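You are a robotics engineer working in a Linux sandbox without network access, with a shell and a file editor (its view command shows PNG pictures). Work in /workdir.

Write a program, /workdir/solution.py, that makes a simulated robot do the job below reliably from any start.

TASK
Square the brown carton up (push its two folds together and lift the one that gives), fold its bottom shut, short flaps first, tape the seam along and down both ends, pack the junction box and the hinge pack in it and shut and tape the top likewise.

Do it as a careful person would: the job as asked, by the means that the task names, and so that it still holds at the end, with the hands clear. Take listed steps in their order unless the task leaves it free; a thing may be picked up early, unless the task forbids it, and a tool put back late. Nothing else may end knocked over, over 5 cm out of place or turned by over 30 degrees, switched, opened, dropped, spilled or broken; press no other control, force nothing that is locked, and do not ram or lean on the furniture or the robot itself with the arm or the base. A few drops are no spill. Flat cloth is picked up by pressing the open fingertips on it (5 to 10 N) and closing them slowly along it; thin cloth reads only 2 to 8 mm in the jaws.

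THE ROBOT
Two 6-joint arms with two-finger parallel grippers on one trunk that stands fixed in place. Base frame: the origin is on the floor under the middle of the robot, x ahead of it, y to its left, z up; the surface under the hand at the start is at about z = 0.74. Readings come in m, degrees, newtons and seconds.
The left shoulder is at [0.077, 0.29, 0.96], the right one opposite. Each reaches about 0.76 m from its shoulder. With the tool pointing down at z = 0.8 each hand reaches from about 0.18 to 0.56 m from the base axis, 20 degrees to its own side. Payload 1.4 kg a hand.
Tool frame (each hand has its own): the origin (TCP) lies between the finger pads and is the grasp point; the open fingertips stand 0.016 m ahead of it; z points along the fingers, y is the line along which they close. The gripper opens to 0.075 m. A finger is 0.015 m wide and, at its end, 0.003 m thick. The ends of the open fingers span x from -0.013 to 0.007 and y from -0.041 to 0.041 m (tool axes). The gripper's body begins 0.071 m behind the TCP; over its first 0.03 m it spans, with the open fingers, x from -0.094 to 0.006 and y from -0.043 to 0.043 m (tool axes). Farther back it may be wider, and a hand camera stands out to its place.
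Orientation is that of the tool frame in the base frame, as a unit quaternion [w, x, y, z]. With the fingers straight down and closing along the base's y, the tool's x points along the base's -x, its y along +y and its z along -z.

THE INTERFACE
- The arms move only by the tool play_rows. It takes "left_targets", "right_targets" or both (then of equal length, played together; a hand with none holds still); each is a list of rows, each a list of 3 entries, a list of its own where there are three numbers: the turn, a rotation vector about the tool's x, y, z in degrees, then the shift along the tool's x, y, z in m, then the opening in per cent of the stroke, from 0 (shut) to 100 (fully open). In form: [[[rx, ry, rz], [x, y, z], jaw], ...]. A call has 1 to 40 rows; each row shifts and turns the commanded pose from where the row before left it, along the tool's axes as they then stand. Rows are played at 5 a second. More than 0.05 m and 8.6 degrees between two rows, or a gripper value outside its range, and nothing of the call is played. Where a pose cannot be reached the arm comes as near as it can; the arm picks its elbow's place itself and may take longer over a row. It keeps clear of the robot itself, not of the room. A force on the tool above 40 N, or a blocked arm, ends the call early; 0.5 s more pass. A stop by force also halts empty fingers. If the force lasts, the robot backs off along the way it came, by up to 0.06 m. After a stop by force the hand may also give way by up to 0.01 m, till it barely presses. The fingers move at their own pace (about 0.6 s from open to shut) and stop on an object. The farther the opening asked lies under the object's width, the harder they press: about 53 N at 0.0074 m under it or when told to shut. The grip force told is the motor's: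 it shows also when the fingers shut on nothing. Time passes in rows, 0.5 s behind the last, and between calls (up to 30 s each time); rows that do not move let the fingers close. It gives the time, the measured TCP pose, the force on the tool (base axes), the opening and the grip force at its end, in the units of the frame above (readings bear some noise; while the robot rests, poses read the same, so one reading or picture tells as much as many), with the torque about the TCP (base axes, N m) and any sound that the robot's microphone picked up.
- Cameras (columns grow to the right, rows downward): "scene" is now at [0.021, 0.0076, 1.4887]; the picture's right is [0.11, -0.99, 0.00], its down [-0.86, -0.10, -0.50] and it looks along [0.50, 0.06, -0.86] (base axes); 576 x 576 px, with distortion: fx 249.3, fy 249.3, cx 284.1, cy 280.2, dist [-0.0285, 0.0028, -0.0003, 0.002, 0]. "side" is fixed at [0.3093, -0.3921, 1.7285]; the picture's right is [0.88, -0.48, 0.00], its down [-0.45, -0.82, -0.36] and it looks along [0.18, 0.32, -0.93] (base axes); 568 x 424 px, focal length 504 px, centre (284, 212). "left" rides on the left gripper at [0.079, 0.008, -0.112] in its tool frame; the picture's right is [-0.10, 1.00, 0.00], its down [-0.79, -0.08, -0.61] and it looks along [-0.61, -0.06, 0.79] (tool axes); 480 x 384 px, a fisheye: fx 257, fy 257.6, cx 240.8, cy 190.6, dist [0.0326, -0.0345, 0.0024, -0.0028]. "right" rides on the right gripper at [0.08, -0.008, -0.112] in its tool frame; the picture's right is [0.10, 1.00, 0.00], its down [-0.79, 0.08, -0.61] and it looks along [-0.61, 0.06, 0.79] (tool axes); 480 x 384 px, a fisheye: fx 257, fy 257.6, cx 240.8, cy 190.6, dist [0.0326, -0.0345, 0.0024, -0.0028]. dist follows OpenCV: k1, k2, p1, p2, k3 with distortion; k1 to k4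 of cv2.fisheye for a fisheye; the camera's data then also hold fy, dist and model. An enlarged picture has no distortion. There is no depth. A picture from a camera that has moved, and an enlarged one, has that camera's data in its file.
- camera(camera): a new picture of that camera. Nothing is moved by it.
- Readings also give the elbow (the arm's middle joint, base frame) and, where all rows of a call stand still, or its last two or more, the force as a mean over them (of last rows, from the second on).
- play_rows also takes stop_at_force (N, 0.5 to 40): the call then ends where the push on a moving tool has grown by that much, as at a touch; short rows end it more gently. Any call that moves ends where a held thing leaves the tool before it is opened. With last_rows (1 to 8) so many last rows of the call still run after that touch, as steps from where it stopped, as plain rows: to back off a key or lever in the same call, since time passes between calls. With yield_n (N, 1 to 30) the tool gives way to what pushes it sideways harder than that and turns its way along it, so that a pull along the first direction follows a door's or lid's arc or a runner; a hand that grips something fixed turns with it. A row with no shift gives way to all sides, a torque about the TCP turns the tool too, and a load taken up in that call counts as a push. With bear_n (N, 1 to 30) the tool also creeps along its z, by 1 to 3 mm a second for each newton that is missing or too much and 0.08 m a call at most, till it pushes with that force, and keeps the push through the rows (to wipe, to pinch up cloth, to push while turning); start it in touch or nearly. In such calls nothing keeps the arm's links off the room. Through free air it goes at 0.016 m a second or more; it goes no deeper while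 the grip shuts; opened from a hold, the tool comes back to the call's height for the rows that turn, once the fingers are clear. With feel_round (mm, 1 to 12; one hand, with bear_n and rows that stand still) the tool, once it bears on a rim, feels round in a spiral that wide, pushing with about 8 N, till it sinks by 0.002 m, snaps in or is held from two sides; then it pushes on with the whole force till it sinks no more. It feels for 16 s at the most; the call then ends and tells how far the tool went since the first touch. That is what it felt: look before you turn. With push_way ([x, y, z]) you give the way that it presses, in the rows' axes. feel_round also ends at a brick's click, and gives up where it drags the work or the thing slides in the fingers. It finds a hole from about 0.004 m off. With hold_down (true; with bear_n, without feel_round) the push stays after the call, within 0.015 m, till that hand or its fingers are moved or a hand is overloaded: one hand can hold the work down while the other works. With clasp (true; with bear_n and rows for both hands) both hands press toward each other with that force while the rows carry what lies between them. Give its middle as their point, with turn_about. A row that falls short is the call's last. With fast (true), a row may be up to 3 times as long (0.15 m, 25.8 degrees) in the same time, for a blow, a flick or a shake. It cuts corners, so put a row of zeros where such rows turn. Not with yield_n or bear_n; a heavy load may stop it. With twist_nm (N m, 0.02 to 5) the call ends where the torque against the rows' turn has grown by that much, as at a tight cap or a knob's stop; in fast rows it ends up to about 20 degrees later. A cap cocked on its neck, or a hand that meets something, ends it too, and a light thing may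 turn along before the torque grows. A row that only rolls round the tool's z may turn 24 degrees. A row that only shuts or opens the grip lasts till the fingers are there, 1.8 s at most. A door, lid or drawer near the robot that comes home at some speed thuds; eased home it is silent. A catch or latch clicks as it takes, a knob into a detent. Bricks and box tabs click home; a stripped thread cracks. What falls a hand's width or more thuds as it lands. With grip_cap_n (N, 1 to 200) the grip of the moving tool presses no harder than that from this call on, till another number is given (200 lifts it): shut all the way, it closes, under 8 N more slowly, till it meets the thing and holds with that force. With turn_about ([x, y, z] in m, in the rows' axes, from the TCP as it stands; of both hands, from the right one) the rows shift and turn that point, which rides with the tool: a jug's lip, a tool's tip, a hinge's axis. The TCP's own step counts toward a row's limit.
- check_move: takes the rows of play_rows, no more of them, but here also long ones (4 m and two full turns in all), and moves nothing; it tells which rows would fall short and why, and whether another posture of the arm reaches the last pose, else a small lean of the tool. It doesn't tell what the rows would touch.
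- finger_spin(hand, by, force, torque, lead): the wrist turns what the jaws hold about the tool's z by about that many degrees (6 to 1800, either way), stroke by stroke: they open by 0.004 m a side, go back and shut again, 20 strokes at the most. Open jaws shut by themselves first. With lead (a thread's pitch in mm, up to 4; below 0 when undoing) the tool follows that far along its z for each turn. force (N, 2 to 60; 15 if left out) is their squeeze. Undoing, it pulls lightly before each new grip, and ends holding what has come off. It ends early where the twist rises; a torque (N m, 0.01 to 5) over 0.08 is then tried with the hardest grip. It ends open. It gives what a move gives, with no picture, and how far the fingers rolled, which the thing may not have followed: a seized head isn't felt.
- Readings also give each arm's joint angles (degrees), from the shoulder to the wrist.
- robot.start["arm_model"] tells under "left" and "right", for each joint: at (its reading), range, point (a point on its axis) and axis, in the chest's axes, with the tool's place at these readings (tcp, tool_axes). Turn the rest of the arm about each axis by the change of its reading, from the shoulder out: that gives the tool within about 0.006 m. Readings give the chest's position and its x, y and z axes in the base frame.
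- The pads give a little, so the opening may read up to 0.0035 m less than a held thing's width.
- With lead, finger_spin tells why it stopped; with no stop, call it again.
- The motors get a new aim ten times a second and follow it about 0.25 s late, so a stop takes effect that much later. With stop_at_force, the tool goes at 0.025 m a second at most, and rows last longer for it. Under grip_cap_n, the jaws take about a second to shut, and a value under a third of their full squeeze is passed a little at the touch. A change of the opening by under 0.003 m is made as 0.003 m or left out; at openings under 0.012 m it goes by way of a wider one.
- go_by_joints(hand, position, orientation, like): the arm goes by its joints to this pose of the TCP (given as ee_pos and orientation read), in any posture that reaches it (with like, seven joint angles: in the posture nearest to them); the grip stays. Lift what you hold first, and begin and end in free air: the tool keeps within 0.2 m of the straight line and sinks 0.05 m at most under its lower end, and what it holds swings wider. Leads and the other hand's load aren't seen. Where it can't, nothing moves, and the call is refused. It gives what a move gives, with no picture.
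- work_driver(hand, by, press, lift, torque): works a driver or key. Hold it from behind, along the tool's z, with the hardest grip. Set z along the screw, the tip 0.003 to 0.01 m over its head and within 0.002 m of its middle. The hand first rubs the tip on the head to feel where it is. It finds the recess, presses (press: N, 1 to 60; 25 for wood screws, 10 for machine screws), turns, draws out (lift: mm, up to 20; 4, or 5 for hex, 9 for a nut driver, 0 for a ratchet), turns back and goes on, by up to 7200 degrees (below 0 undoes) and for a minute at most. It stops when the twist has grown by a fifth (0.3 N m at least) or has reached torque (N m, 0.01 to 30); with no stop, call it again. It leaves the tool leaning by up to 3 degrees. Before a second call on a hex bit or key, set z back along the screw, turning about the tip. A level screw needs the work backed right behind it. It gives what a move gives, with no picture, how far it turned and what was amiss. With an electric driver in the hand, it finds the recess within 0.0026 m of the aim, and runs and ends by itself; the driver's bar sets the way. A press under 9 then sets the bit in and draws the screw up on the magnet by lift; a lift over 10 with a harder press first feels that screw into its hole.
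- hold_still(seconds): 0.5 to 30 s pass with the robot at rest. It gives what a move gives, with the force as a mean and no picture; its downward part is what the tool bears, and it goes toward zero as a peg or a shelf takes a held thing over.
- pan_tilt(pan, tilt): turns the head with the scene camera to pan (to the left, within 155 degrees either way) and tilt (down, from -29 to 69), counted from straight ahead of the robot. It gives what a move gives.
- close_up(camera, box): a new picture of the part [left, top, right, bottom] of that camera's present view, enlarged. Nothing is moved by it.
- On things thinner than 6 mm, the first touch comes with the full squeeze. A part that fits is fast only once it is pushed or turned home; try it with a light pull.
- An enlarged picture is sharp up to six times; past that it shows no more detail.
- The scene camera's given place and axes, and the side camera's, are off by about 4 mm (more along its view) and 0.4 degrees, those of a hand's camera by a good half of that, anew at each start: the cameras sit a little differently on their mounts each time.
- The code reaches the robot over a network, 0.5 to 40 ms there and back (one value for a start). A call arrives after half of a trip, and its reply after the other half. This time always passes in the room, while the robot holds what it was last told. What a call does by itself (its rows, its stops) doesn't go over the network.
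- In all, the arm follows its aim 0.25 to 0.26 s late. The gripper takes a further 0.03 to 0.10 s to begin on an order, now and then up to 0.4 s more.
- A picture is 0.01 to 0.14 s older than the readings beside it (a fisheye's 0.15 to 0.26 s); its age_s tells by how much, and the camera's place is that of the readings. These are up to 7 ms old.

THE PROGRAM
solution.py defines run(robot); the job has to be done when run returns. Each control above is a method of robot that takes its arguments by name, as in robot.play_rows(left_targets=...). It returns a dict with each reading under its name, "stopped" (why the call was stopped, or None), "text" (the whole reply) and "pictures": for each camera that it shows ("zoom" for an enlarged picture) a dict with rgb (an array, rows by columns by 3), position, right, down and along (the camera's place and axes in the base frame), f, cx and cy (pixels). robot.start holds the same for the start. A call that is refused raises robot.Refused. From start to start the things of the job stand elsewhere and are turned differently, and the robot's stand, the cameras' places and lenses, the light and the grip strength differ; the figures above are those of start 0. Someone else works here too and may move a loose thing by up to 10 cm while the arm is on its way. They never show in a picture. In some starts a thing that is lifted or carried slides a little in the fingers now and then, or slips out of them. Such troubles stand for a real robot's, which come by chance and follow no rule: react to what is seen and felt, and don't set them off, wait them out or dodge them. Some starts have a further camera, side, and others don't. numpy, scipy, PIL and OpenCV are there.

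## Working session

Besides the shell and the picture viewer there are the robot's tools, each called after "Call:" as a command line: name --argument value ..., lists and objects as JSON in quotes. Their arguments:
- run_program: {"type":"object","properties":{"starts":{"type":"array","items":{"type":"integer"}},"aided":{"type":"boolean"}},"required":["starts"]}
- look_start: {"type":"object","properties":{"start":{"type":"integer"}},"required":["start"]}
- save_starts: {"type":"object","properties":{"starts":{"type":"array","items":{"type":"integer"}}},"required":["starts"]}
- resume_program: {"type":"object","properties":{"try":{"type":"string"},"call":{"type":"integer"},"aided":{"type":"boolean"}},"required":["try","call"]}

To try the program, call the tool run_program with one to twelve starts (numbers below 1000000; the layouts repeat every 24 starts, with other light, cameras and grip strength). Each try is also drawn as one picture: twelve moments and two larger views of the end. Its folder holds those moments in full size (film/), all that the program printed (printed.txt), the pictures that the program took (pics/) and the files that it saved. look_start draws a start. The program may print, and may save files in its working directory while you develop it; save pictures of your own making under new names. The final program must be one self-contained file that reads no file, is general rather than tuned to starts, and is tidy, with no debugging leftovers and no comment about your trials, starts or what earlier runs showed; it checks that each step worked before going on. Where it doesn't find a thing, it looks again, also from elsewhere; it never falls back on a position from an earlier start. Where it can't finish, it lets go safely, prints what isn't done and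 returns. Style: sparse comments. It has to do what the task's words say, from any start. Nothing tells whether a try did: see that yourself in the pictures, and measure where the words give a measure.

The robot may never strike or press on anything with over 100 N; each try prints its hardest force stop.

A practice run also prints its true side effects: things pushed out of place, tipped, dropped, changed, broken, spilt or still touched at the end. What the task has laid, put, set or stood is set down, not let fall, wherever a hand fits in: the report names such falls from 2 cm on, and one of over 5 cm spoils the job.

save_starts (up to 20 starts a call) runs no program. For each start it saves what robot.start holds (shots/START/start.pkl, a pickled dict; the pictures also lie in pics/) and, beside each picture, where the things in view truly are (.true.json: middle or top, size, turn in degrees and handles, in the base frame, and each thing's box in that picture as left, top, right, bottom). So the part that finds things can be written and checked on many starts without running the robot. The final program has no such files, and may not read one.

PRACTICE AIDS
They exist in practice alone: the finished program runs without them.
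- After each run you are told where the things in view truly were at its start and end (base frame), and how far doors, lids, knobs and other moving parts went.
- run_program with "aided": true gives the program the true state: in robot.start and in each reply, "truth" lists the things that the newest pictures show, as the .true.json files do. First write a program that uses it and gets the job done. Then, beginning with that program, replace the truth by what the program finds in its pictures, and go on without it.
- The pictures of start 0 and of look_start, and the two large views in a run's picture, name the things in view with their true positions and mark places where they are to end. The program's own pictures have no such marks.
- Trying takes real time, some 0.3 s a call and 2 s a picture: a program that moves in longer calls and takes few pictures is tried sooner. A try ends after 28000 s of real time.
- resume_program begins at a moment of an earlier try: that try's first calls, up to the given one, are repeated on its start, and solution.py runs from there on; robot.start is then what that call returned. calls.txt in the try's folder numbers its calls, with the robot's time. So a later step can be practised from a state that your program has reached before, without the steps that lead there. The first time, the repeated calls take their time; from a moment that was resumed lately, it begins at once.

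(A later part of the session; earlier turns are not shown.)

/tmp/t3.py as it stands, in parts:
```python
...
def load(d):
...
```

Call:
run_program --starts '[0,1,3,6,16,18]' --aided true

```text
start 0: the program ran to its end; ended at 433 s after 254 calls; force stops 1, the hardest at 146 N; side effects: none; picture: runs/105_start0/film.png
truly, at the start (base frame, m): junction box middle [0.461, 0.146, 0.761], turned 44.0 degrees; brown carton inside top [0.42, -0.111, 0.813], turned -97.0 degrees; hinge pack middle [0.564, 0.109, 0.757], turned 101.0 degrees; red tape gun middle [0.483, -0.47, 0.769], turned -24.0 degrees; brown carton left bottom flap middle [0.386, -0.077, 0.748], turned to 0.0 degrees (shut 90.0, open 0.0); brown carton right bottom flap middle [0.361, -0.275, 0.744], turned to -0.0 degrees (shut 90.0, open 0.0); brown carton front bottom flap middle [0.378, -0.106, 0.741], turned to 0.0 degrees (shut 90.0, open 0.0); brown carton right wall middle [0.438, -0.285, 0.744], turned to 2.0 degrees (shut 90.0, open 0.0); brown carton left wall middle [0.463, -0.086, 0.748], turned to 2.0 degrees (shut 90.0, open 0.0); brown carton back bottom flap middle [0.361, -0.245, 0.75], turned to 0.0 degrees (shut 90.0, open 0.0); brown carton back wall middle [0.442, -0.255, 0.75], turned to 178.0 degrees (shut 90.0, open 0.0); brown carton back top flap middle [0.522, -0.265, 0.75], turned to 0.0 degrees (shut 90.0, open 0.0); brown carton left top flap middle [0.54, -0.096, 0.748], turned to 0.0 degrees (shut 90.0, open 0.0); brown carton front top flap middle [0.54, -0.126, 0.741], turned to 0.0 degrees (shut 90.0, open 0.0)
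truly, at the end (base frame, m): brown carton middle [0.616, -0.027, 0.856], turned -43.0 degrees; junction box middle [0.511, 0.281, 0.761], turned -2.0 degrees; brown carton inside top [0.665, 0.025, 0.895], turned -43.0 degrees; hinge pack middle [0.591, 0.195, 0.757], turned 178.0 degrees; brown carton left bottom flap middle [0.613, 0.073, 0.919], turned to 52.3 degrees (shut 90.0, open 0.0); brown carton left wall middle [0.593, 0.093, 0.856], turned to 87.4 degrees (shut 90.0, open 0.0); red tape gun middle [0.483, -0.47, 0.769], turned -24.0 degrees; brown carton front bottom flap middle [0.617, -0.027, 0.937], turned to 1.1 degrees (shut 90.0, open 0.0); brown carton left top flap middle [0.593, 0.092, 0.778], turned to 1.4 degrees (shut 90.0, open 0.0); brown carton back bottom flap middle [0.726, 0.082, 0.935], turned to -19.4 degrees (shut 90.0, open 0.0); brown carton back wall middle [0.718, 0.074, 0.856], turned to 92.6 degrees (shut 90.0, open 0.0); brown carton front top flap middle [0.613, -0.031, 0.775], turned to -7.3 degrees (shut 90.0, open 0.0); brown carton right bottom flap middle [0.724, -0.028, 0.922], turned to 46.6 degrees (shut 90.0, open 0.0)
truly, parts that move: brown carton left bottom flap turns from 90 (shut) to 0 (open) degrees: 0 at the start, 0 to 91.5 on the way, 52.3 at the end; brown carton right bottom flap turns from 90 (shut) to 0 (open) degrees: -0 at the start, -0.1 to 75.4 on the way, 46.6 at the end; brown carton front bottom flap turns from 90 (shut) to 0 (open) degrees: 0 at the start, -10.6 to 6.9 on the way, 1.1 at the end; brown carton right wall turns from 90 (shut) to 0 (open) degrees: 2 at the start, 2 to 135 on the way, 87.4 at the end; brown carton left wall turns from 90 (shut) to 0 (open) degrees: 2 at the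 start, 2 to 135 on the way, 87.4 at the end; brown carton back bottom flap turns from 90 (shut) to 0 (open) degrees: 0 at the start, -39.4 to 0.1 on the way, -19.4 at the end; brown carton back wall turns from 90 (shut) to 0 (open) degrees: 178 at the start, 45 to 178 on the way, 92.6 at the end; brown carton back top flap turns from 90 (shut) to 0 (open) degrees: 0 at the start, -1.2 to 20.5 on the way, 8.7 at the end

start 1: the program ran to its end; ended at 403 s after 243 calls; force stops 0; side effects: none; picture: runs/105_start1/film.png
truly, at the start (base frame, m): brown carton middle [0.587, -0.179, 0.743], turned -9.0 degrees; junction box middle [0.5, 0.09, 0.762], turned 120.0 degrees; brown carton inside top [0.581, -0.218, 0.815], turned -9.0 degrees; hinge pack middle [0.625, 0.17, 0.758], turned -166.0 degrees; brown carton left bottom flap middle [0.545, -0.25, 0.749], turned to 0.0 degrees (shut 90.0, open 0.0); brown carton left wall middle [0.557, -0.174, 0.749], turned to 2.0 degrees (shut 90.0, open 0.0); brown carton front bottom flap middle [0.574, -0.259, 0.743], turned to 0.0 degrees (shut 90.0, open 0.0); brown carton left top flap middle [0.57, -0.098, 0.749], turned to 0.0 degrees (shut 90.0, open 0.0); brown carton front top flap middle [0.6, -0.099, 0.743], turned to 0.0 degrees (shut 90.0, open 0.0); brown carton back bottom flap middle [0.712, -0.282, 0.752], turned to 0.0 degrees (shut 90.0, open 0.0); brown carton back wall middle [0.725, -0.202, 0.752], turned to 178.0 degrees (shut 90.0, open 0.0); brown carton back top flap middle [0.738, -0.121, 0.752], turned to 0.0 degrees (shut 90.0, open 0.0)
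truly, at the end (base frame, m): brown carton middle [0.538, 0.233, 0.858], turned -86.0 degrees; junction box middle [0.511, 0.355, 0.762], turned -161.0 degrees; brown carton inside top [0.61, 0.237, 0.897], turned -86.0 degrees; hinge pack middle [0.625, 0.363, 0.758], turned -178.0 degrees; brown carton front bottom flap middle [0.537, 0.232, 0.939], turned to -1.5 degrees (shut 90.0, open 0.0); brown carton left bottom flap middle [0.604, 0.313, 0.926], turned to 43.5 degrees (shut 90.0, open 0.0); brown carton right bottom flap middle [0.616, 0.139, 0.935], turned to 8.3 degrees (shut 90.0, open 0.0); brown carton front top flap middle [0.537, 0.232, 0.777], turned to -1.0 degrees (shut 90.0, open 0.0); brown carton right wall middle [0.617, 0.134, 0.858], turned to 88.3 degrees (shut 90.0, open 0.0); brown carton left wall middle [0.603, 0.337, 0.858], turned to 88.3 degrees (shut 90.0, open 0.0); brown carton back bottom flap middle [0.691, 0.239, 0.938], turned to -14.6 degrees (shut 90.0, open 0.0); brown carton back wall middle [0.682, 0.238, 0.858], turned to 91.7 degrees (shut 90.0, open 0.0); brown carton left top flap middle [0.603, 0.336, 0.78], turned to 2.4 degrees (shut 90.0, open 0.0); brown carton right top flap middle [0.617, 0.134, 0.78], turned to 1.1 degrees (shut 90.0, open 0.0); brown carton back top flap middle [0.681, 0.238, 0.777], turned to 1.5 degrees (shut 90.0, open 0.0)
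truly, parts that move: brown carton left bottom flap turns from 90 (shut) to 0 (open) degrees: 0 at the start, 0 to 73.7 on the way, 43.5 at the end; brown carton left wall turns from 90 (shut) to 0 (open) degrees: 2 at the start, 2 to 135 on the way, 88.3 at the end; brown carton front bottom flap turns from 90 (shut) to 0 (open) degrees: 0 at the start, -1.9 to 0.8 on the way, -1.5 at the end; brown carton left top flap turns from 90 (shut) to 0 (open) degrees: 0 at the start, -2.5 to 2.4 on the way, 2.4 at the end; brown carton front top flap turns from 90 (shut) to 0 (open) degrees: 0 at the start, -2 to 8.5 on the way, -1 at the end; brown carton back bottom flap turns from 90 (shut) to 0 (open) degrees: 0 at the start, -38.2 to 0.6 on the way, -14.6 at the end; brown carton back wall turns from 90 (shut) to 0 (open) degrees: 178 at the start, 45 to 178 on the way, 91.7 at the end; brown carton back top flap turns from 90 (shut) to 0 (open) degrees: 0 at the start, -2.6 to 3.8 on the way, 1.5 at the end

start 3: the program ran to its end; ended at 426 s after 245 calls; force stops 0; side effects: none; picture: runs/105_start3/film.png
truly, at the start (base frame, m): brown carton middle [0.521, -0.123, 0.734], turned -80.0 degrees; junction box middle [0.492, 0.115, 0.754], turned 33.0 degrees; brown carton inside top [0.482, -0.13, 0.806], turned -80.0 degrees; hinge pack middle [0.594, 0.157, 0.75], turned -89.0 degrees; brown carton back bottom flap middle [0.466, -0.275, 0.743], turned to 0.0 degrees (shut 90.0, open 0.0); red tape gun middle [0.563, -0.5, 0.762], turned -12.0 degrees; brown carton back wall middle [0.546, -0.261, 0.743], turned to 178.0 degrees (shut 90.0, open 0.0)
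truly, at the end (base frame, m): brown carton middle [0.472, 0.04, 0.849], turned -109.0 degrees; junction box middle [0.521, 0.282, 0.754], turned -2.0 degrees; brown carton inside top [0.54, 0.016, 0.889], turned -109.0 degrees; hinge pack middle [0.611, 0.178, 0.75], turned -12.0 degrees; brown carton front bottom flap middle [0.471, 0.04, 0.93], turned to -1.5 degrees (shut 90.0, open 0.0); brown carton left bottom flap middle [0.564, 0.089, 0.92], turned to 35.4 degrees (shut 90.0, open 0.0); brown carton left wall middle [0.572, 0.108, 0.849], turned to 86.1 degrees (shut 90.0, open 0.0); brown carton right bottom flap middle [0.514, -0.061, 0.916], turned to 44.8 degrees (shut 90.0, open 0.0); brown carton right wall middle [0.505, -0.084, 0.849], turned to 86.1 degrees (shut 90.0, open 0.0); brown carton front top flap middle [0.472, 0.04, 0.768], turned to -0.2 degrees (shut 90.0, open 0.0); brown carton left top flap middle [0.572, 0.108, 0.772], turned to 0.2 degrees (shut 90.0, open 0.0); brown carton back bottom flap middle [0.614, -0.019, 0.929], turned to -15.9 degrees (shut 90.0, open 0.0); brown carton right top flap middle [0.505, -0.083, 0.772], turned to 1.1 degrees (shut 90.0, open 0.0); brown carton back wall middle [0.604, -0.016, 0.849], turned to 93.9 degrees (shut 90.0, open 0.0); red tape gun middle [0.563, -0.5, 0.762], turned -12.0 degrees; brown carton back top flap middle [0.604, -0.016, 0.768], turned to 1.2 degrees (shut 90.0, open 0.0)
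truly, parts that move: brown carton back bottom flap turns from 90 (shut) to 0 (open) degrees: 0 at the start, -41.1 to 0.1 on the way, -15.9 at the end; brown carton back wall turns from 90 (shut) to 0 (open) degrees: 178 at the start, 45 to 178 on the way, 93.9 at the end; brown carton front bottom flap turns from 90 (shut) to 0 (open) degrees: 0 at the start, -1.5 to 0.7 on the way, -1.5 at the end; brown carton left bottom flap turns from 90 (shut) to 0 (open) degrees: 0 at the start, 0 to 59.9 on the way, 35.4 at the end; brown carton back top flap turns from 90 (shut) to 0 (open) degrees: 0 at the start, -1.7 to 4.8 on the way, 1.2 at the end; brown carton left wall turns from 90 (shut) to 0 (open) degrees: 2 at the start, 2 to 135 on the way, 86.1 at the end; brown carton front top flap turns from 90 (shut) to 0 (open) degrees: 0 at the start, -3.5 to 3.3 on the way, -0.2 at the end; brown carton left top flap turns from 90 (shut) to 0 (open) degrees: 0 at the start, -1.6 to 0.2 on the way, 0.2 at the end

start 6: the program ran to its end; ended at 477 s after 265 calls; force stops 0; side effects: none; picture: runs/105_start6/film.png
truly, at the start (base frame, m): brown carton middle [0.535, -0.228, 0.746], turned -124.0 degrees; junction box middle [0.564, -0.003, 0.765], turned -119.0 degrees; brown carton inside top [0.502, -0.206, 0.818], turned -124.0 degrees; hinge pack middle [0.673, -0.049, 0.761], turned -93.0 degrees; brown carton back bottom flap middle [0.389, -0.299, 0.755], turned to 0.0 degrees (shut 90.0, open 0.0); brown carton right bottom flap middle [0.376, -0.326, 0.749], turned to -0.0 degrees (shut 90.0, open 0.0); brown carton back wall middle [0.457, -0.344, 0.755], turned to 178.0 degrees (shut 90.0, open 0.0); brown carton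 front bottom flap middle [0.467, -0.183, 0.746], turned to 0.0 degrees (shut 90.0, open 0.0); brown carton left bottom flap middle [0.487, -0.16, 0.752], turned to 0.0 degrees (shut 90.0, open 0.0); brown carton left wall middle [0.551, -0.202, 0.752], turned to 2.0 degrees (shut 90.0, open 0.0); brown carton back top flap middle [0.525, -0.389, 0.755], turned to 0.0 degrees (shut 90.0, open 0.0); brown carton front top flap middle [0.602, -0.272, 0.746], turned to 0.0 degrees (shut 90.0, open 0.0); brown carton left top flap middle [0.616, -0.245, 0.752], turned to 0.0 degrees (shut 90.0, open 0.0)
truly, at the end (base frame, m): brown carton middle [0.534, 0.036, 0.861], turned -97.0 degrees; junction box middle [0.534, 0.26, 0.765], turned 174.0 degrees; brown carton inside top [0.605, 0.028, 0.9], turned -97.0 degrees; hinge pack middle [0.63, 0.174, 0.761], turned -18.0 degrees; brown carton front bottom flap middle [0.533, 0.036, 0.942], turned to -1.5 degrees (shut 90.0, open 0.0); brown carton left bottom flap middle [0.614, 0.106, 0.932], turned to 34.9 degrees (shut 90.0, open 0.0); brown carton left wall middle [0.617, 0.126, 0.861], turned to 87.4 degrees (shut 90.0, open 0.0); brown carton front top flap middle [0.533, 0.036, 0.78], turned to -1.0 degrees (shut 90.0, open 0.0); brown carton left top flap middle [0.617, 0.125, 0.783], turned to 1.4 degrees (shut 90.0, open 0.0); brown carton right bottom flap middle [0.597, -0.051, 0.928], turned to 45.7 degrees (shut 90.0, open 0.0); brown carton right wall middle [0.593, -0.077, 0.861], turned to 87.4 degrees (shut 90.0, open 0.0); brown carton back bottom flap middle [0.686, 0.012, 0.941], turned to -17.3 degrees (shut 90.0, open 0.0); brown carton back wall middle [0.676, 0.013, 0.861], turned to 92.6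 degrees (shut 90.0, open 0.0); brown carton right top flap middle [0.593, -0.076, 0.783], turned to 1.0 degrees (shut 90.0, open 0.0); red tape gun middle [0.457, -0.625, 0.773], turned -14.0 degrees
truly, parts that move: brown carton back bottom flap turns from 90 (shut) to 0 (open) degrees: 0 at the start, -35.8 to 0.5 on the way, -17.3 at the end; brown carton right bottom flap turns from 90 (shut) to 0 (open) degrees: -0 at the start, -0.1 to 74.3 on the way, 45.7 at the end; brown carton back wall turns from 90 (shut) to 0 (open) degrees: 178 at the start, 45 to 178 on the way, 92.6 at the end; brown carton front bottom flap turns from 90 (shut) to 0 (open) degrees: 0 at the start, -7.2 to 0.9 on the way, -1.5 at the end; brown carton left bottom flap turns from 90 (shut) to 0 (open) degrees: 0 at the start, 0 to 57.1 on the way, 34.9 at the end; brown carton left wall turns from 90 (shut) to 0 (open) degrees: 2 at the start, 2 to 135 on the way, 87.4 at the end; brown carton back top flap turns from 90 (shut) to 0 (open) degrees: 0 at the start, -1.5 to 3.6 on the way, 1.4 at the end; brown carton front top flap turns from 90 (shut) to 0 (open) degrees: 0 at the start, -2.6 to 3.7 on the way, -1 at the end

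start 16: the program ran to its end; ended at 386 s after 228 calls; force stops 0; side effects: none; picture: runs/105_start16/film.png
truly, at the start (base frame, m): brown carton middle [0.519, -0.291, 0.742], turned -68.0 degrees; junction box middle [0.544, -0.055, 0.762], turned 119.0 degrees; brown carton inside top [0.482, -0.306, 0.814], turned -68.0 degrees; hinge pack middle [0.698, -0.039, 0.758], turned 114.0 degrees; brown carton left bottom flap middle [0.436, -0.292, 0.749], turned to 0.0 degrees (shut 90.0, open 0.0); brown carton front bottom flap middle [0.444, -0.322, 0.742], turned to 0.0 degrees (shut 90.0, open 0.0); brown carton left wall middle [0.508, -0.263, 0.749], turned to 2.0 degrees (shut 90.0, open 0.0); brown carton back bottom flap middle [0.496, -0.451, 0.751], turned to 0.0 degrees (shut 90.0, open 0.0); brown carton left top flap middle [0.58, -0.234, 0.749], turned to 0.0 degrees (shut 90.0, open 0.0); brown carton back wall middle [0.571, -0.421, 0.751], turned to 178.0 degrees (shut 90.0, open 0.0); brown carton front top flap middle [0.595, -0.261, 0.742], turned to 0.0 degrees (shut 90.0, open 0.0)
truly, at the end (base frame, m): brown carton middle [0.582, 0.072, 0.857], turned -74.0 degrees; junction box middle [0.573, 0.254, 0.762], turned -167.0 degrees; brown carton inside top [0.651, 0.092, 0.897], turned -74.0 degrees; hinge pack middle [0.62, 0.211, 0.758], turned -167.0 degrees; brown carton front bottom flap middle [0.581, 0.072, 0.939], turned to -1.4 degrees (shut 90.0, open 0.0); brown carton left bottom flap middle [0.629, 0.161, 0.925], turned to 43.6 degrees (shut 90.0, open 0.0); brown carton left wall middle [0.624, 0.185, 0.857], turned to 86.0 degrees (shut 90.0, open 0.0); brown carton left top flap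 middle [0.624, 0.184, 0.78], turned to 1.5 degrees (shut 90.0, open 0.0); brown carton front top flap middle [0.582, 0.072, 0.776], turned to -0.7 degrees (shut 90.0, open 0.0); brown carton back bottom flap middle [0.731, 0.105, 0.937], turned to -14.3 degrees (shut 90.0, open 0.0); brown carton right bottom flap middle [0.678, 0.0, 0.933], turned to 16.9 degrees (shut 90.0, open 0.0); brown carton back wall middle [0.722, 0.103, 0.857], turned to 94.0 degrees (shut 90.0, open 0.0); brown carton right wall middle [0.681, -0.01, 0.857], turned to 86.0 degrees (shut 90.0, open 0.0); red tape gun middle [0.53, -0.618, 0.77], turned 2.0 degrees
truly, parts that move: brown carton left bottom flap turns from 90 (shut) to 0 (open) degrees: 0 at the start, 0 to 73.6 on the way, 43.6 at the end; brown carton front bottom flap turns from 90 (shut) to 0 (open) degrees: 0 at the start, -9.8 to 0.1 on the way, -1.4 at the end; brown carton left wall turns from 90 (shut) to 0 (open) degrees: 2 at the start, 2 to 135 on the way, 86 at the end; brown carton back bottom flap turns from 90 (shut) to 0 (open) degrees: 0 at the start, -37.6 to 0 on the way, -14.3 at the end; brown carton left top flap turns from 90 (shut) to 0 (open) degrees: 0 at the start, -1.6 to 3 on the way, 1.5 at the end; brown carton back wall turns from 90 (shut) to 0 (open) degrees: 178 at the start, 45 to 178 on the way, 94 at the end; brown carton front top flap turns from 90 (shut) to 0 (open) degrees: 0 at the start, -2.1 to 6.7 on the way, -0.7 at the end; brown carton back top flap turns from 90 (shut) to 0 (open) degrees: 0 at the start, -1.6 to 7.1 on the way, 1.4 at the end

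start 18: the program ran to its end; ended at 501 s after 284 calls; force stops 0; side effects: none; picture: runs/105_start18/film.png
truly, at the start (base frame, m): brown carton middle [0.348, -0.097, 0.742], turned -71.0 degrees; junction box middle [0.33, 0.09, 0.761], turned 3.0 degrees; brown carton inside top [0.311, -0.11, 0.814], turned -71.0 degrees; hinge pack middle [0.479, 0.093, 0.757], turned 113.0 degrees; brown carton back wall middle [0.393, -0.23, 0.751], turned to 178.0 degrees (shut 90.0, open 0.0); brown carton back top flap middle [0.47, -0.203, 0.751], turned to 0.0 degrees (shut 90.0, open 0.0); brown carton back bottom flap middle [0.316, -0.256, 0.751], turned to 0.0 degrees (shut 90.0, open 0.0); brown carton left wall middle [0.338, -0.069, 0.748], turned to 2.0 degrees (shut 90.0, open 0.0); brown carton front top flap middle [0.425, -0.071, 0.742], turned to 0.0 degrees (shut 90.0, open 0.0); brown carton front bottom flap middle [0.271, -0.124, 0.742], turned to 0.0 degrees (shut 90.0, open 0.0); brown carton left top flap middle [0.412, -0.044, 0.748], turned to 0.0 degrees (shut 90.0, open 0.0); brown carton left bottom flap middle [0.265, -0.094, 0.748], turned to 0.0 degrees (shut 90.0, open 0.0); leaflet middle [0.656, -0.202, 0.873], turned -95.0 degrees; red tape gun middle [0.315, -0.486, 0.769], turned 1.0 degrees
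truly, at the end (base frame, m): brown carton middle [0.357, -0.094, 0.857], turned -102.0 degrees; junction box middle [0.508, 0.303, 0.761], turned 0.0 degrees; brown carton inside top [0.427, -0.11, 0.896], turned -102.0 degrees; hinge pack middle [0.56, 0.148, 0.757], turned 163.0 degrees; brown carton right bottom flap middle [0.413, -0.174, 0.9], turned to 87.6 degrees (shut 90.0, open 0.0); brown carton right wall middle [0.405, -0.209, 0.857], turned to 90.0 degrees (shut 90.0, open 0.0); brown carton front bottom flap middle [0.377, -0.099, 0.931], turned to 35.2 degrees (shut 90.0, open 0.0); brown carton back bottom flap middle [0.478, -0.12, 0.932], turned to 33.7 degrees (shut 90.0, open 0.0); brown carton right top flap middle [0.405, -0.208, 0.779], turned to 0.9 degrees (shut 90.0, open 0.0); brown carton left wall middle [0.449, -0.01, 0.857], turned to 90.0 degrees (shut 90.0, open 0.0); brown carton back wall middle [0.497, -0.125, 0.857], turned to 90.0 degrees (shut 90.0, open 0.0); brown carton left bottom flap middle [0.441, -0.045, 0.902], turned to 84.9 degrees (shut 90.0, open 0.0); red tape gun middle [0.315, -0.486, 0.769], turned 1.0 degrees; brown carton front top flap middle [0.357, -0.094, 0.775], turned to 1.0 degrees (shut 90.0, open 0.0); brown carton left top flap middle [0.449, -0.009, 0.779], turned to -1.1 degrees (shut 90.0, open 0.0); brown carton back top flap middle [0.497, -0.125, 0.775], turned to 0.4 degrees (shut 90.0, open 0.0)
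truly, parts that move: brown carton back wall turns from 90 (shut) to 0 (open) degrees: 178 at the start, 45 to 178 on the way, 90 at the end; brown carton back top flap turns from 90 (shut) to 0 (open) degrees: 0 at the start, -3.6 to 9.1 on the way, 0.4 at the end; brown carton back bottom flap turns from 90 (shut) to 0 (open) degrees: 0 at the start, -29 to 63.4 on the way, 33.7 at the end; brown carton left wall turns from 90 (shut) to 0 (open) degrees: 2 at the start, 2 to 135 on the way, 90 at the end; brown carton front top flap turns from 90 (shut) to 0 (open) degrees: 0 at the start, -6.4 to 4.1 on the way, 1 at the end; brown carton front bottom flap turns from 90 (shut) to 0 (open) degrees: 0 at the start, -1.5 to 63 on the way, 35.2 at the end; brown carton left top flap turns from 90 (shut) to 0 (open) degrees: 0 at the start, -3.4 to 0 on the way, -1.1 at the end; brown carton left bottom flap turns from 90 (shut) to 0 (open) degrees: 0 at the start, 0 to 99 on the way, 84.9 at the end
```

```bash
cd /workdir && grep -n -A28 "DONE square" runs/105_start3/out.txt | cut -c1-190; echo; grep -n -B6 -A3 "stopped" runs/105_start0/out.txt | cut -c1-250
```

```text
39:DONE square the carton 128 231
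40-stand 0.58 right (0.025, -45, 1) -16.0
41-130 in K487,-65,807 ypr-87,0,-1 a91 f1,0,-16,0,1,1,-1,0 R36,-81,85 F-3,0,0 o50
42-131 raised K552,-51,845 ypr-84,0,-23 a90 R33,-89,98 F-3,0,-2 o50
43-132 pinch K558,-50,849 ypr-82,-1,-26 a90 f1,0,-24,0,2,1,-1,0 R34,-99,85 F-4,0,-1 o3
44-133 over K441,-19,886 ypr-106,-2,-62 a90 f1,0,-20,0,1,1,-1,0 R39,-93,75 F-3,-3,-3 o3
45-134 down K443,-19,870 ypr-107,-1,-65 a94 f1,0,-16,0,2,1,-1,0 R34,-93,71 F1,0,1 o3
46-135 loose K447,-25,868 ypr-107,0,-67 a92 R27,-101,64 F0,0,1 o23
47-136 stood K494,-41,849 ypr-107,0,-90 a91 R26,-80,76 F-5,-1,-2 o34
48-137 free R25,-134,79 F-5,-2,-2 o45
49-[139] see [ 0.49 -0.036] -107 err [-4 5 1] [0 0 0] a 89/89 f [0 0 1 0]/[-16 0 1 0]
50-[140] see [ 0.489 -0.036] -107 err [-5 5 1] [0 0 0] a 89/89 f [-16 0 1 0]/[-16 0 1 0]
51-[141] see [ 0.489 -0.036] -107 err [-5 5 1] [0 0 0] a 89/89 f [-16 0 1 0]/[-16 0 1 0]
52-fold {'left': np.int64(20), 'right': np.int64(8)}
53-143 touch f1,4,-16,3,1,1,-1,0 L-86,-100,-23 F3,0,1 o38 R82,-104,-24 F-3,-2,-2 o39
54-144 fold 10 2.5 f1,11,-16,9,1,1,0,0 L-80,-100,-23 F6,2,0 o38 R74,-103,-24 F0,-3,4 o39
55-147 released K509,-17,849 ypr-108,0,-90 a87 f1,18,-16,14,-1,1,2,0 L-16,-120,-28 F-6,2,-2 o38 R64,-125,-28 F-1,0,0 o38
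56-[148] see [ 0.5 -0.011] -108 err [-9 6 1] [0 0 0] a 92/93 f [-16 55 1 55]/[-16 18 1 14]
57-fold {'left': np.int64(20), 'right': np.int64(8)}
58-150 touch f1,19,-16,17,-1,1,1,0 L-75,-102,-27 F7,0,2 o38 R68,-103,-26 F-4,-2,-1 o39
59-151 fold 29 2.5 f1,29,-16,27,-1,1,1,0 L-66,-99,-28 F6,1,2 o38 R59,-100,-25 F-1,-2,2 o39
60-154 released K514,-7,849 ypr-108,0,-90 a86 f0,38,-16,30,-1,1,1,0 L-33,-119,-28 F-6,2,-2 o38 R45,-119,-25 F0,-1,-2 o38
61-[155] see [ 0.508 -0.003] -108 err [-5 4 2] [0 0 1] a 95/94 f [-16 55 1 55]/[-16 38 0 30]
62-fold {'left': np.int64(24), 'right': np.int64(8)}
63-157 touch L-65,-98,-28 F7,-1,2 o38 R54,-98,-20 F-4,-2,-1 o38
64-158 fold 47 2.5 K513,-10,849 ypr-108,0,-90 a86 f0,49,-16,42,-1,1,1,0 L-56,-92,-28 F6,1,3 o38 R43,-91,-20 F0,-1,2 o38
65-161 released K518,-1,849 ypr-108,0,-90 a86 f-2,40,-16,31,-1,1,1,0 L-36,-121,-29 F-6,1,-3 o38 R41,-120,-20 F1,0,-1 o38
66-[162] see [0.513 0.004] -108 err [-5 5 1] [0 0 0] a 94/94 f [-16 55 0 55]/[-16 40 -2 31]
67-fold {'left': np.int64(24), 'right': np.int64(8)}

88-185 released K571,32,856 ypr-74,0,-90 a87 f-1,48,-20,40,0,1,1,1 L-50,-115,-18 F-5,1,-3 o38 R32,-115,-14 F-6,-2,-2 o37
89-[186] see [0.572 0.032] -74 err [ 1 0 -5] [0 0 0] a 93/93 f [-20 55 -1 55]/[-20 48 -1 40]
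90-hold [ 0.2 -1.  -0.2] [-0.1  0.2 -1. ]
91-189 held K577,8,856 ypr-72,0,-90 a87 f-1,48,-20,54,0,1,1,1 L-94,-48,-18 F0,0,7 o0
92-nip 0.19 (20, 32, 0)
93-191 deep K603,16,854 ypr-67,0,-92 a84 f-2,49,-20,41,-5,1,19,1 L-104,-38,-30 F0,3,5 o0 R72,-54,1 F-4,-2,15 o57
94:!! stopped stopped in row 5 (right hand): the arm was blocked (hand on something outside); the comman
95:!! recover stopped in row 5 (right hand):
96-[201] see [0.593 0.008] -69 err [ 1 -1 -5] [0 0 0] a 96/96 f [-20 48 -1 40]/[-20 48 -2 40]
97-hold [ 0.2 -1.  -0.2] [-0.1  0.2 -1. ]
98-204 held K598,-13,856 ypr-67,0,-90 a86 f-2,48,-20,53,0,1,7,1 L-91,-50,-20 F-3,0,8 o0
99-nip 0.05 (15, 32, 0.036)
100-206 deep K612,-7,854 ypr-66,0,-91 a85 f-2,47,-20,51,-12,1,19,1 L-98,-44,-19 F-1,1,6 o0 R69,-52,-23 F-3,-1,17 o56
101:!! stopped stopped in row 5 (right hand): the arm was blocked (hand on something outside); the comman
102:!! recover stopped in row 5 (right hand):
103-[216] see [ 0.611 -0.006] -64 err [-4 -3 -4] [0 0 0] a 92/92 f [-20 48 -2 40]/[-20 46 2 40]
104-hold [ 0.3 -0.9 -0.3] [-0.   0.4 -0.9]
105-219 held K616,-3,856 ypr-64,0,-90 a88 f2,46,-20,85,-6,-1,9,1 L-68,-43,-25 F0,1,6 o0
106-nip -0.49 (10, 32, 0.036)
107-!! route right -0.5238854530326259
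108-!! limit right -9.0 [ 16.  56. -59.  60. -13.  -1.]
109-221 deep K658,27,852 ypr-52,0,-90 a87 f7,46,-20,88,-20,-1,20,2 L-77,-41,-56 F0,1,6 o0 R91,-99,-73 F-7,-6,18 o56
110:!! stopped stopped in row 6 (right hand): the force on the tool passed its limit at 146 N (the readin
111:!! recover stopped in row 6 (right hand):
112-[230] see [0.668 0.023] -43 err [ 1 -1 -4] [0 0 0] a 92/93 f [-20 46 2 40]/[-19 47 1 51]
113-hold [ 0.7 -0.6 -0.3] [-0.2  0.3 -0.9]
114-233 held K667,24,856 ypr-43,0,-90 a87 f1,47,-19,91,-8,0,9,1 L-68,-39,-26 F-2,1,7 o0
```

```bash
cd /workdir && grep -n "= bot.play\|= self.bot.play\|= bot.go\|if bot.go\|if not bot.go\|if not bot.play\|return bot.play\|return self.bot.play\|and bot.go" src/*.py; python3 - <<'E'
import pickle
L=pickle.load(open('runs/105_start0/log.pkl','rb'))
for l in L:
    if l['r']['stopped']: print(l['n'],l['r']['stopped'])
E
for s in 18; do grep -n -A200 "DONE square" runs/105_start$s/out.txt | grep -v "fold\|touch\|released" | cut -c1-170 | tail -50; done
```

```text
src/shut.py:47:            ok = bot.play(**{s: [blend(bot.cmd[s], hand(s, tilts[s], aim, force=force)[0], t) for t in (0.5, 1)] for s in SIDES})
193 stopped in row 5 (right hand): the arm was blocked (hand on something outside); the commanded pose is now the measured one
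208 stopped in row 5 (right hand): the arm was blocked (hand on something outside); the commanded pose is now the measured one
222 stopped in row 6 (right hand): the force on the tool passed its limit at 146 N (the readings are from after the stop); the commanded pose is now the measured one
121-[224] see [ 0.431 -0.108] -104 err [ 5 2 -9] [0 0 1] a 88/89 f [34 88 63 85]/[34 88 62 87]
122-225 over L-69,-119,13 F-3,2,-1 o75
123-226 astride K427,-110,856 ypr-105,0,-90 a91 f62,88,42,87,-4,1,6,-1 L-67,-84,11 F5,-2,1 o75
124-227 back K417,-112,857 ypr-104,0,-90 a90 f45,88,37,86,0,1,0,-1 L-69,-88,16 F3,0,2 o75 R71,-71,-27 F3,-4,0 o3
125-!! limit right -15.1 [-16.  37.   3. 105. -71. -97.]
126-!! recover out of reach
127-!! limit right -11.8 [-12.  31.   4. 101. -74. -87.]
128-[233] see [ 0.428 -0.111] -103 err [11 1 -9] [0 0 0] a 90/90 f [34 88 35 85]/[34 88 35 85]
129-roll -0.56 (0, 75)
130-!! limit right -6.5 [-15.  30.   9.  96. -71. -97.]
131-236 pinch f35,88,34,85,0,1,0,-1 L-308,-160,-127 F2,-1,1 o75 R70,-79,-32 F2,-1,0 o3
132-237 rolled f42,88,33,85,0,1,0,-1 L-307,-160,-127 F2,0,1 o75 R71,-74,-27 F-1,1,4 o3
133-!! limit right -6.5 [ -7.  47.  -1.  96. -75. -78.]
134-238 rolled K434,-110,856 ypr-106,0,-90 a91 f61,88,33,87,-6,1,9,-1 L-297,-160,-153 F2,-2,1 o75 R72,-59,-16 F-8,1,12 o3
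135-[239] see [ 0.437 -0.108] -105 err [ 3 3 -9] [0 0 0] a 90/89 f [34 88 63 85]/[33 88 61 87]
136-240 over L-68,-120,14 F-3,1,0 o75
137-241 astride f62,88,42,87,-6,1,9,-1 L-68,-87,9 F5,-3,0 o75
138-242 back K421,-111,857 ypr-104,0,-90 a90 f45,88,35,86,0,1,0,-1 L-70,-88,18 F1,1,2 o75 R70,-73,-25 F3,-5,0 o3
139-!! limit right -15.9 [-15.  38.   1. 106. -71. -97.]
140-!! recover out of reach
141-!! limit right -10.3 [-11.  32.   3. 100. -74. -85.]
142-[248] see [ 0.433 -0.11 ] -103 err [10 1 -9] [0 0 0] a 90/90 f [34 88 35 85]/[34 88 35 85]
143-roll -0.5 (0, 75)
144-!! limit right -5.3 [-15.  30.   9.  95. -72. -95.]
145-251 pinch f35,88,34,85,0,1,0,-1 L-304,-160,-133 F2,-1,2 o75 R70,-78,-33 F2,-2,0 o3
146-252 rolled K425,-110,857 ypr-104,0,-90 a90 f42,88,33,85,0,1,0,-1 L-303,-160,-134 F2,-1,2 o75 R72,-73,-28 F-3,2,4 o3
147-!! limit right -5.4 [ -7.  47.  -2.  95. -75. -76.]
148-253 rolled K434,-109,857 ypr-105,0,-90 a91 f61,88,33,87,-4,1,5,-1 L-297,-160,-149 F2,0,2 o75 R72,-58,-16 F-7,1,10 o3
149-[254] see [ 0.44 -0.107] -105 err [ 7 2 -9] [0 0 0] a 88/89 f [34 88 63 85]/[33 88 61 87]
150-255 over L-68,-120,17 F-3,1,-1 o75
151-256 astride f62,88,40,87,-4,1,5,-1 L-67,-85,12 F4,-2,1 o75
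152-257 back K424,-111,857 ypr-105,0,-90 a90 f45,88,36,86,1,1,0,-1 L-70,-88,16 F3,0,1 o75 R70,-72,-26 F4,-3,-1 o3
153-!! limit right -15.2 [-15.  39.   1. 105. -71. -96.]
154-!! recover out of reach
155-!! limit right -10.8 [-11.  32.   2. 100. -74. -85.]
156-[263] see [ 0.437 -0.109] -104 err [12 1 -9] [0 0 0] a 89/90 f [34 88 35 85]/[34 88 35 85]
157-roll -0.48 (0, 80)
158-!! limit right -7.8 [ -16.   32.   11.   97.  -76. -101.]
159-266 pinch K427,-111,857 ypr-104,0,-90 a90 f35,88,34,85,1,1,0,-1 L-302,-161,-141 F2,-1,2 o75 R70,-80,-31 F2,-2,0 o3
160-267 rolled f42,88,33,85,0,1,0,-1 L-301,-161,-140 F1,-1,1 o75 R71,-75,-27 F-2,0,4 o3
161-268 rolled f63,88,33,87,0,1,1,-1 L-300,-161,-141 F1,0,1 o75 R73,-59,-14 F-2,1,4 o3
162-[269] see [ 0.438 -0.107] -104 err [ 9 1 -9] [0 0 0] a 89/89 f [34 88 63 85]/[33 88 63 87]
163-270 over L-67,-120,20 F-4,2,-2 o75
164-271 astride K429,-108,857 ypr-104,0,-90 a91 f63,88,39,87,0,1,0,-1 L-67,-83,16 F5,-2,0 o75
165-272 back f46,88,38,86,1,1,0,-1 L-67,-86,15 F3,-2,1 o75 R70,-74,-24 F2,-3,0 o3
166-!! limit right -16.7 [ -16.   40.    4.  106.  -75. -101.]
167-!! recover out of reach
168-!! limit right -10.3 [-12.  33.   5. 100. -79. -87.]
169-HALT the flaps do not stay shut
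170-[283] see [ 0.437 -0.108] -102 err [10 2 -9] [0 0 0] a 89/90 f [34 88 35 85]/[34 88 35 85]
```

```bash
cd /workdir && for s in 0 1 3 6 16 18; do echo "## $s"; sed '/DONE square/q' runs/105_start$s/out.txt | grep -v "^\[\|^grasp" | grep "!!\|calib\|DONE\|slide\|draw\|spot" | cut -c1-200 | tr '\n' '|' ; echo; done
```

```text
## 0
calib [259, 213, 220, 208, 168, 64, 270, 102, 179, 127, 67, 90, 83, 125, 54, 34, 252, 260, 98, 36] [1.6 1. ] z 0.7344 [array([ 0.7,  0.3, -1. , -1.4,  1.8, -4. ]), array([-0.4, -0.1, -0.3,  1.2, -0.1,|spot [ 0.475  -0.04    0.7344] [ 0.475  -0.04    0.7344]|DONE find the things 42 50|slide 7 {'left': ([-0.14, -0.09], 7), 'right': ([0.0, 0.09], 7)}|DONE square the carton 110 185|
## 1
calib [282, 172, 296, 122, 222, 76, 244, 44, 260, 95, 72, 105, 92, 49, 55, 32, 211, 84, 110, 52] [1 1] z 0.7383 [array([ 0.6, -0.3, -0.7,  3.7,  1.3, -0. ]), array([ 0.4, -0.1, -0.3,  1.4,  1.7,  1.9]|spot [ 0.51   -0.01    0.7383] [ 0.51   -0.01    0.7383]|DONE find the things 42 49|!! recover the thing has been moved|!! again junction box 1.5442068576812744|slide 23 {'left': ([-0.14, 0.09], 23), 'right': ([0.0, -0.09], 23)}|DONE square the carton 120 206|
## 3
calib [235, 184, 273, 140, 183, 77, 211, 73, 247, 70, 99, 78, 82, 42, 84, 55, 198, 67, 96, 42] [1.3 3.2] z 0.7337 [array([ 0.2, -0.3, -0.5,  2.2, -0.2,  3.3]), array([-0.1, -0.5, -0.5, 11.3, -2.2, -1.|<junction box 1.48> spot [ 0.475  -0.04    0.7337] [ 0.475  -0.04    0.7337]|DONE find the things 42 50|draw left 0.0 [0.     0.0225 0.016 ] [ 0.48 -0.13 -0.87]|!! recover the grip has missed|slide 8 {'left': ([-0.14, -0.09], 8), 'right': ([0.0, 0.09], 8)}|DONE square the carton 128 231|
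## 6
calib [271, 146, 224, 113, 86, 89, 213, 119, 304, 123, 143, 88, 164, 57, 91, 34, 193, 140, 88, 32] [1.4 1. ] z 0.7375 [array([ 0.1,  0. , -0.8,  4.3, -2. ,  2.4]), array([ 0.6,  0. , -0.2, -1.6,  1. ,|spot [ 0.49   -0.05    0.7375] [ 0.49   -0.05    0.7375]|DONE find the things 42 50|draw left 0.0 [ 0.     -0.0225  0.016 ] [ 0.43 -0.25 -0.87]|draw right -0.17 [ 0.     -0.0194  0.016 ] [ 0.59  0.25 -0.77]|draw left 0.0 [ 0.     -0.0225  0.016 ] [ 0.43 -0.26 -0.87]|!! stopped stopped in row 3 (left hand): the held thing left the tool; the commanded pose is now the |stopped (left hand): the held thing left the tool; the commanded pose is now the measured one !! recover stopped in row 3 (left hand): |slide 15 {'right': ([0.0, -0.03], 15)}|slide 14 {'left': ([0.0, -0.09], 14), 'right': ([0.14, 0.09], 14)}|DONE square the carton 148 279|
## 16
calib [272, 178, 229, 152, 82, 43, 182, 74, 276, 170, 155, 103, 146, 76, 111, 32, 198, 130, 69] [1 1] z 0.7376 [array([-0.5,  0.1, -0.6, -0. , -2.3,  4. ]), array([-0.4, -0.3,  0.1,  1.4,  0.9, -0.7])|spot [ 0.515  -0.05    0.7376] [ 0.515  -0.05    0.7376]|DONE find the things 42 50|draw right -0.17 [ 0.     -0.0194  0.016 ] [ 0.6   0.24 -0.77]|slide 22 {'right': ([0.0, -0.03], 22)}|DONE square the carton 116 209|
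## 18
calib [282, 196, 273, 127, 234, 160, 337, 96, 246, 59, 129, 53, 122, 31, 72, 46, 260, 143, 136, 38] [1. 1.] z 0.7305 [array([ 0.8, -0.1, -0.8,  0.6,  0.6, -2.1]), array([-0.4, -0.1, -0.8, -2. , -2.4, |spot [ 0.395  -0.02    0.7305] [ 0.43   -0.03    0.7305]|DONE find the things 42 51|slide 9 {'left': ([-0.14, -0.03], 9), 'right': ([0.05, 0.09], 9)}|DONE square the carton 110 185|
```

```bash
cd /workdir && cat src/kin.py src/plan.py
```

```text
import re
from contextlib import contextmanager, suppress

import numpy as np
import cv2
from scipy.spatial.transform import Rotation
from scipy.optimize import least_squares, minimize

X, Y, Z = np.eye(3)
BASE = {"left": np.array([0.06, 0.3, 0.96]), "right": np.array([0.06, -0.3, 0.96])}
UPPER, FORE, FORE_BEND, WRIST = 0.264, np.hypot(0.245, 0.06), np.arctan2(0.06, 0.245), 0.074
REACH = UPPER + FORE - 0.006
TCP = np.array([0.044, 0.0, 0.1663])
LOW = np.radians([-148, -88, -66, -88, -88, -118])
HIGH = np.radians([148, 118, 85, 88, 88, 118])
SLIP = {side: np.zeros(6) for side in BASE}
AMID = np.array([0.4, 0, 0.1])
FLANGE = np.array([[0.0, 0, 1], [0, 1, 0], [-1, 0, 0]])


def vec(*a):
    return np.array(a, float)


def unit(v):
    v = np.asarray(v, float)
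    return v / np.linalg.norm(v)


def expm(w):
    return cv2.Rodrigues(np.asarray(w, float))[0]


def logm(R):
    return Rotation.from_matrix(R).as_rotvec()


def rot(axis, deg):
    return expm(unit(axis) * np.radians(deg))


def pose(p=(0, 0, 0), R=None):
    T = np.eye(4)
    T[:3, 3] = p
    if R is not None:
        T[:3, :3] = R
    return T


def inv(T):
    return pose(-T[:3, :3].T @ T[:3, 3], T[:3, :3].T)


def at(T, p):
    return np.asarray(p, float) @ T[:3, :3].T + T[:3, 3]


def heading(v):
    return np.degrees(np.arctan2(v[1], v[0]))


def shifted(T, d):
    return pose(T[:3, 3] + d, T[:3, :3])


def blend(A, B, t):
    R = A[:3, :3] @ expm(t * logm(A[:3, :3].T @ B[:3, :3]))
    return pose(A[:3, 3] + t * (B[:3, 3] - A[:3, 3]), R)


def frame(z, y):
    z = unit(z)
    x = unit(np.cross(y, z))
    return np.column_stack([x, np.cross(z, x), z])


def wrap(deg, period=360):
    return (deg + period / 2) % period - period / 2


def chain(side, q):
    """Joint origins, joint axes and the tool pose at joint angles q."""
    R = expm(Z * q[0])
    p = BASE[side]
    points, axes = [p], [Z]
    for step, axis, angle in (((0.02, 0, 0), Y, q[1]), ((0, 0, UPPER), Y, q[2]), ((0.245, 0, 0.06), Y, q[3]),
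                              ((WRIST, 0, 0), -Z, q[4]), ((0, 0, 0), X, q[5])):
        p = p + R @ step
        points.append(p)
        axes.append(R @ axis)
        R = R @ expm(axis * angle)
    R = R @ FLANGE
    return np.array(points), np.array(axes), pose(p + R @ TCP, R)


def fk(side, q):
    return chain(side, q)[2]


def ik(side, T):
    """Elbow-up joint angles for tool poses, and their least distance from a limit in degrees."""
    w = T[..., :3, 3] - T[..., :3, :3] @ TCP - BASE[side]
    yaw = np.arctan2(w[..., 1], w[..., 0])
    R, c, s = T[..., :3, :3] @ FLANGE.T, np.cos(yaw)[..., None], np.sin(yaw)[..., None]
    ahead, aside = c * R[..., 0, :] + s * R[..., 1, :], c * R[..., 1, :] - s * R[..., 0, :]
    pitch = (np.arctan2(-R[..., 2, 0], ahead[..., 0]) + np.pi / 2) % (2 * np.pi) - np.pi / 2
    swing = -np.arcsin(np.clip(aside[..., 0], -1, 1))
    roll = np.arctan2(-aside[..., 2], aside[..., 1])
    r = np.hypot(w[..., 0], w[..., 1]) - 0.02 - WRIST * np.cos(pitch)
    h = w[..., 2] + WRIST * np.sin(pitch)
    d = np.hypot(r, h)
    elbow = np.arccos(np.clip((np.minimum(d, REACH) ** 2 - UPPER ** 2 - FORE ** 2) / (2 * UPPER * FORE), -1, 1))
    q2 = np.arctan2(r, h) - np.arctan2(FORE * np.sin(elbow), UPPER + FORE * np.cos(elbow))
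    q3 = elbow + FORE_BEND - np.pi / 2
    q = np.stack([yaw, q2, q3, pitch - q2 - q3, swing, roll], -1)
    off_trunk = np.maximum(BASE[side][0] + (r + 0.02) * np.cos(yaw) - 0.2, h - 0.02)
    return q, np.minimum(np.degrees(np.minimum(q - SLIP[side] - LOW, HIGH + SLIP[side] - q)).min(-1), np.minimum(REACH - d, off_trunk) * 500)


STIFF = vec(75, 75, 75, 9, 9, 9)
TIP = vec(0, 0, 0.016)


def tip(p, R, point=TIP):
    return pose(p - R @ point, R)


def levers(side, q, point):
    points, axes, T = chain(side, q)
    return np.cross(axes, at(T, point) - points)


def pressing(side, T, force, point=TIP):
    """The command that makes the soft joints exert `force` at a tool point while the tool stays at T."""
    q = ik(side, T)[0]
    return fk(side, q + levers(side, q, point) @ force / STIFF)


def droop(q):
    return vec(0, 0, 0, 0.018 * np.cos(q[1:4].sum()), 0, 0)


def down(yaw=0, lean=0, toward=None):
    """The tool pointing down, its camera toward the robot at yaw 0, then leaned toward a heading."""
    return rot(rot(Z, yaw if toward is None else toward) @ Y, -lean) @ rot(Z, yaw) @ frame(-Z, Y)


def arc(radius, deg):
    return radius * np.cos(np.radians(deg)), radius * np.sin(np.radians(deg))
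LIMB = 0.04
CUBE = np.array([(x, y, z) for x in (-1, 1) for y in (-1, 1) for z in (-1, 1)])
ATTITUDES = np.array([down(yaw, lean, toward) for lean in range(0, 95, 10)
                      for toward in np.linspace(-180, 180, 1 + round(30 * np.sin(np.radians(lean))), endpoint=False)
                      for yaw in range(-180, 180, 15)])


def hull(opening):
    """Points on the hand in tool axes, and the room that each should have."""
    points = []
    for s in (-1, 1):
        for d in (0.012, 0.027, 0.042, 0.058, 0.074):
            points += [(x, s * (opening / 2 + 0.003 + 0.31 * d), 0.016 - d) for x in np.linspace(0.006, -0.004 - 1.23 * d, 2 + int(d / 0.018))]
        points += [(x, s * y, z) for x in (-0.094, -0.06, -0.027, 0.006) for y in (0.015, 0.043) for z in (-0.073, -0.097)]
        points += [(x, s * 0.018, z) for x in (0.035, 0.068, 0.1) for z in (-0.107, -0.137)]
    points += [(x - 0.044, y, z) for x, y in zip(*arc(0.034, np.arange(0, 360, 60))) for z in (-0.13, -0.165, -0.195)]
    points = np.array(points)
    return points, np.minimum(0.22 * np.hypot(points[:, 0], points[:, 2] - 0.016), 0.02)


def carried(T, points):
    return points @ np.swapaxes(T[..., :3, :3], -1, -2) + T[..., None, :3, 3]


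def distance(points, solids):
    least = np.full(points.shape[:-1], np.inf)
    for P, half in solids:
        d = abs(at(inv(P), points)) - half
        least = np.minimum(least, np.linalg.norm(np.maximum(d, 0), axis=-1) + np.minimum(d.max(-1), 0))
    return least


def room(T, solids, opening=0.0):
    """The hand's clearance at poses T; 1 is ample, 0 is a touch."""
    points, need = hull(opening)
    return (distance(carried(T, points), solids) / need).min(-1)


def forearm(side, T):
    """The middles of balls of radius LIMB that fill the forearm and the wrist."""
    q = ik(side, T)[0]
    out = np.stack([np.cos(q[..., 0]), np.sin(q[..., 0]), 0 * q[..., 0]], -1)
    way = lambda pitch: out * np.cos(pitch)[..., None] - Z * np.sin(pitch)[..., None]
    elbow = BASE[side] + 0.02 * out + UPPER * way(q[..., 1] - np.pi / 2)
    fore, pitch = FORE * way(q[..., 1] + q[..., 2] - FORE_BEND), q[..., 1:4].sum(-1)
    wrist = elbow + fore + WRIST * way(pitch)
    return np.stack([elbow + t * fore for t in (0.4, 0.6, 0.8, 1)] + [wrist, wrist + 0.045 * way(pitch - np.pi / 2)], -2)


def ease(side, T, solids, opening=0.0):
    score = ik(side, T)[1] / 18
    fine = score > 0
    score[fine] = np.min([score[fine], room(T[fine], solids, opening), (distance(forearm(side, T[fine]), solids).min(-1) - LIMB) / 0.02], 0)
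    return score


def clearance(side, T, solids, opening, cargo):
    points = np.r_[hull(opening)[0], [TIP + Y * opening / 2, TIP - Y * opening / 2], cargo]
    return np.minimum(distance(carried(T, points), solids).min(-1), distance(forearm(side, T), solids).min(-1) - LIMB)


def tips(p, R, point=TIP):
    T = np.tile(np.eye(4), (len(R), 1, 1))
    T[:, :3, :3], T[:, :3, 3] = R, p - R @ point
    return T


def touch(p, normal, R):
    """The pose in which the shut fingertips touch a face at p."""
    return tip(p + normal * (abs(normal @ R) @ (0.006, 0.003, 0)), R)


def attitude(side, stations, opening=0.0, like=None, among=ATTITUDES):
    """The one attitude of the tool that best serves all (tip place, solids) stations."""
    score = np.full(len(among), 1.0)
    for p, _ in stations:
        score = np.minimum(score, ik(side, tips(p, among))[1] / 18)
    for p, solids in stations:
        fine = score > min(0.3, score.max() - 0.01)
        score[fine] = np.minimum(score[fine], room(tips(p, among[fine]), solids, opening))
        score[~fine] -= 9
    best = np.argmax(score + (0 if like is None else 0.1 * np.einsum("nij,ij->n", among, like)))
    return among[best], score[best]


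def reaching(side, R, *points):
    """The attitude R, leaned outward no more than it takes to reach the points."""
    axis = np.cross(points[0] - BASE[side], Z)
    return max((rot(axis, lean) @ R for lean in range(0, 40, 4)), key=lambda R: min(10, *(ik(side, tip(p, R))[1] for p in points)))


def body(T):
    return [(T @ pose((-0.044, 0, -0.12)), vec(0.05, 0.045, 0.07)), (T @ pose((-0.035, 0, -0.035)), vec(0.045, 0.06, 0.03))]


def limbs(side, T, opening):
    """Clouds of points whose hulls hold the arm and the hand."""
    points, balls = hull(opening)[0], forearm(side, T)
    x, y, z = points.T
    hand = [at(T, points[part]) for part in ((z > -0.08) & (y > 0), (z > -0.08) & (y < 0), (z < -0.06) & (x < 0.01), (z < -0.1) & (x > -0.02))]
    elbow = 3 * balls[0] - 2 * balls[1]
    return [(np.array(part)[:, None] + CUBE * pad).reshape(-1, 3)
            for parts, pad in ((hand, 0.008), (([BASE[side], elbow], [elbow, balls[3]], balls[3:]), LIMB)) for part in parts]
```

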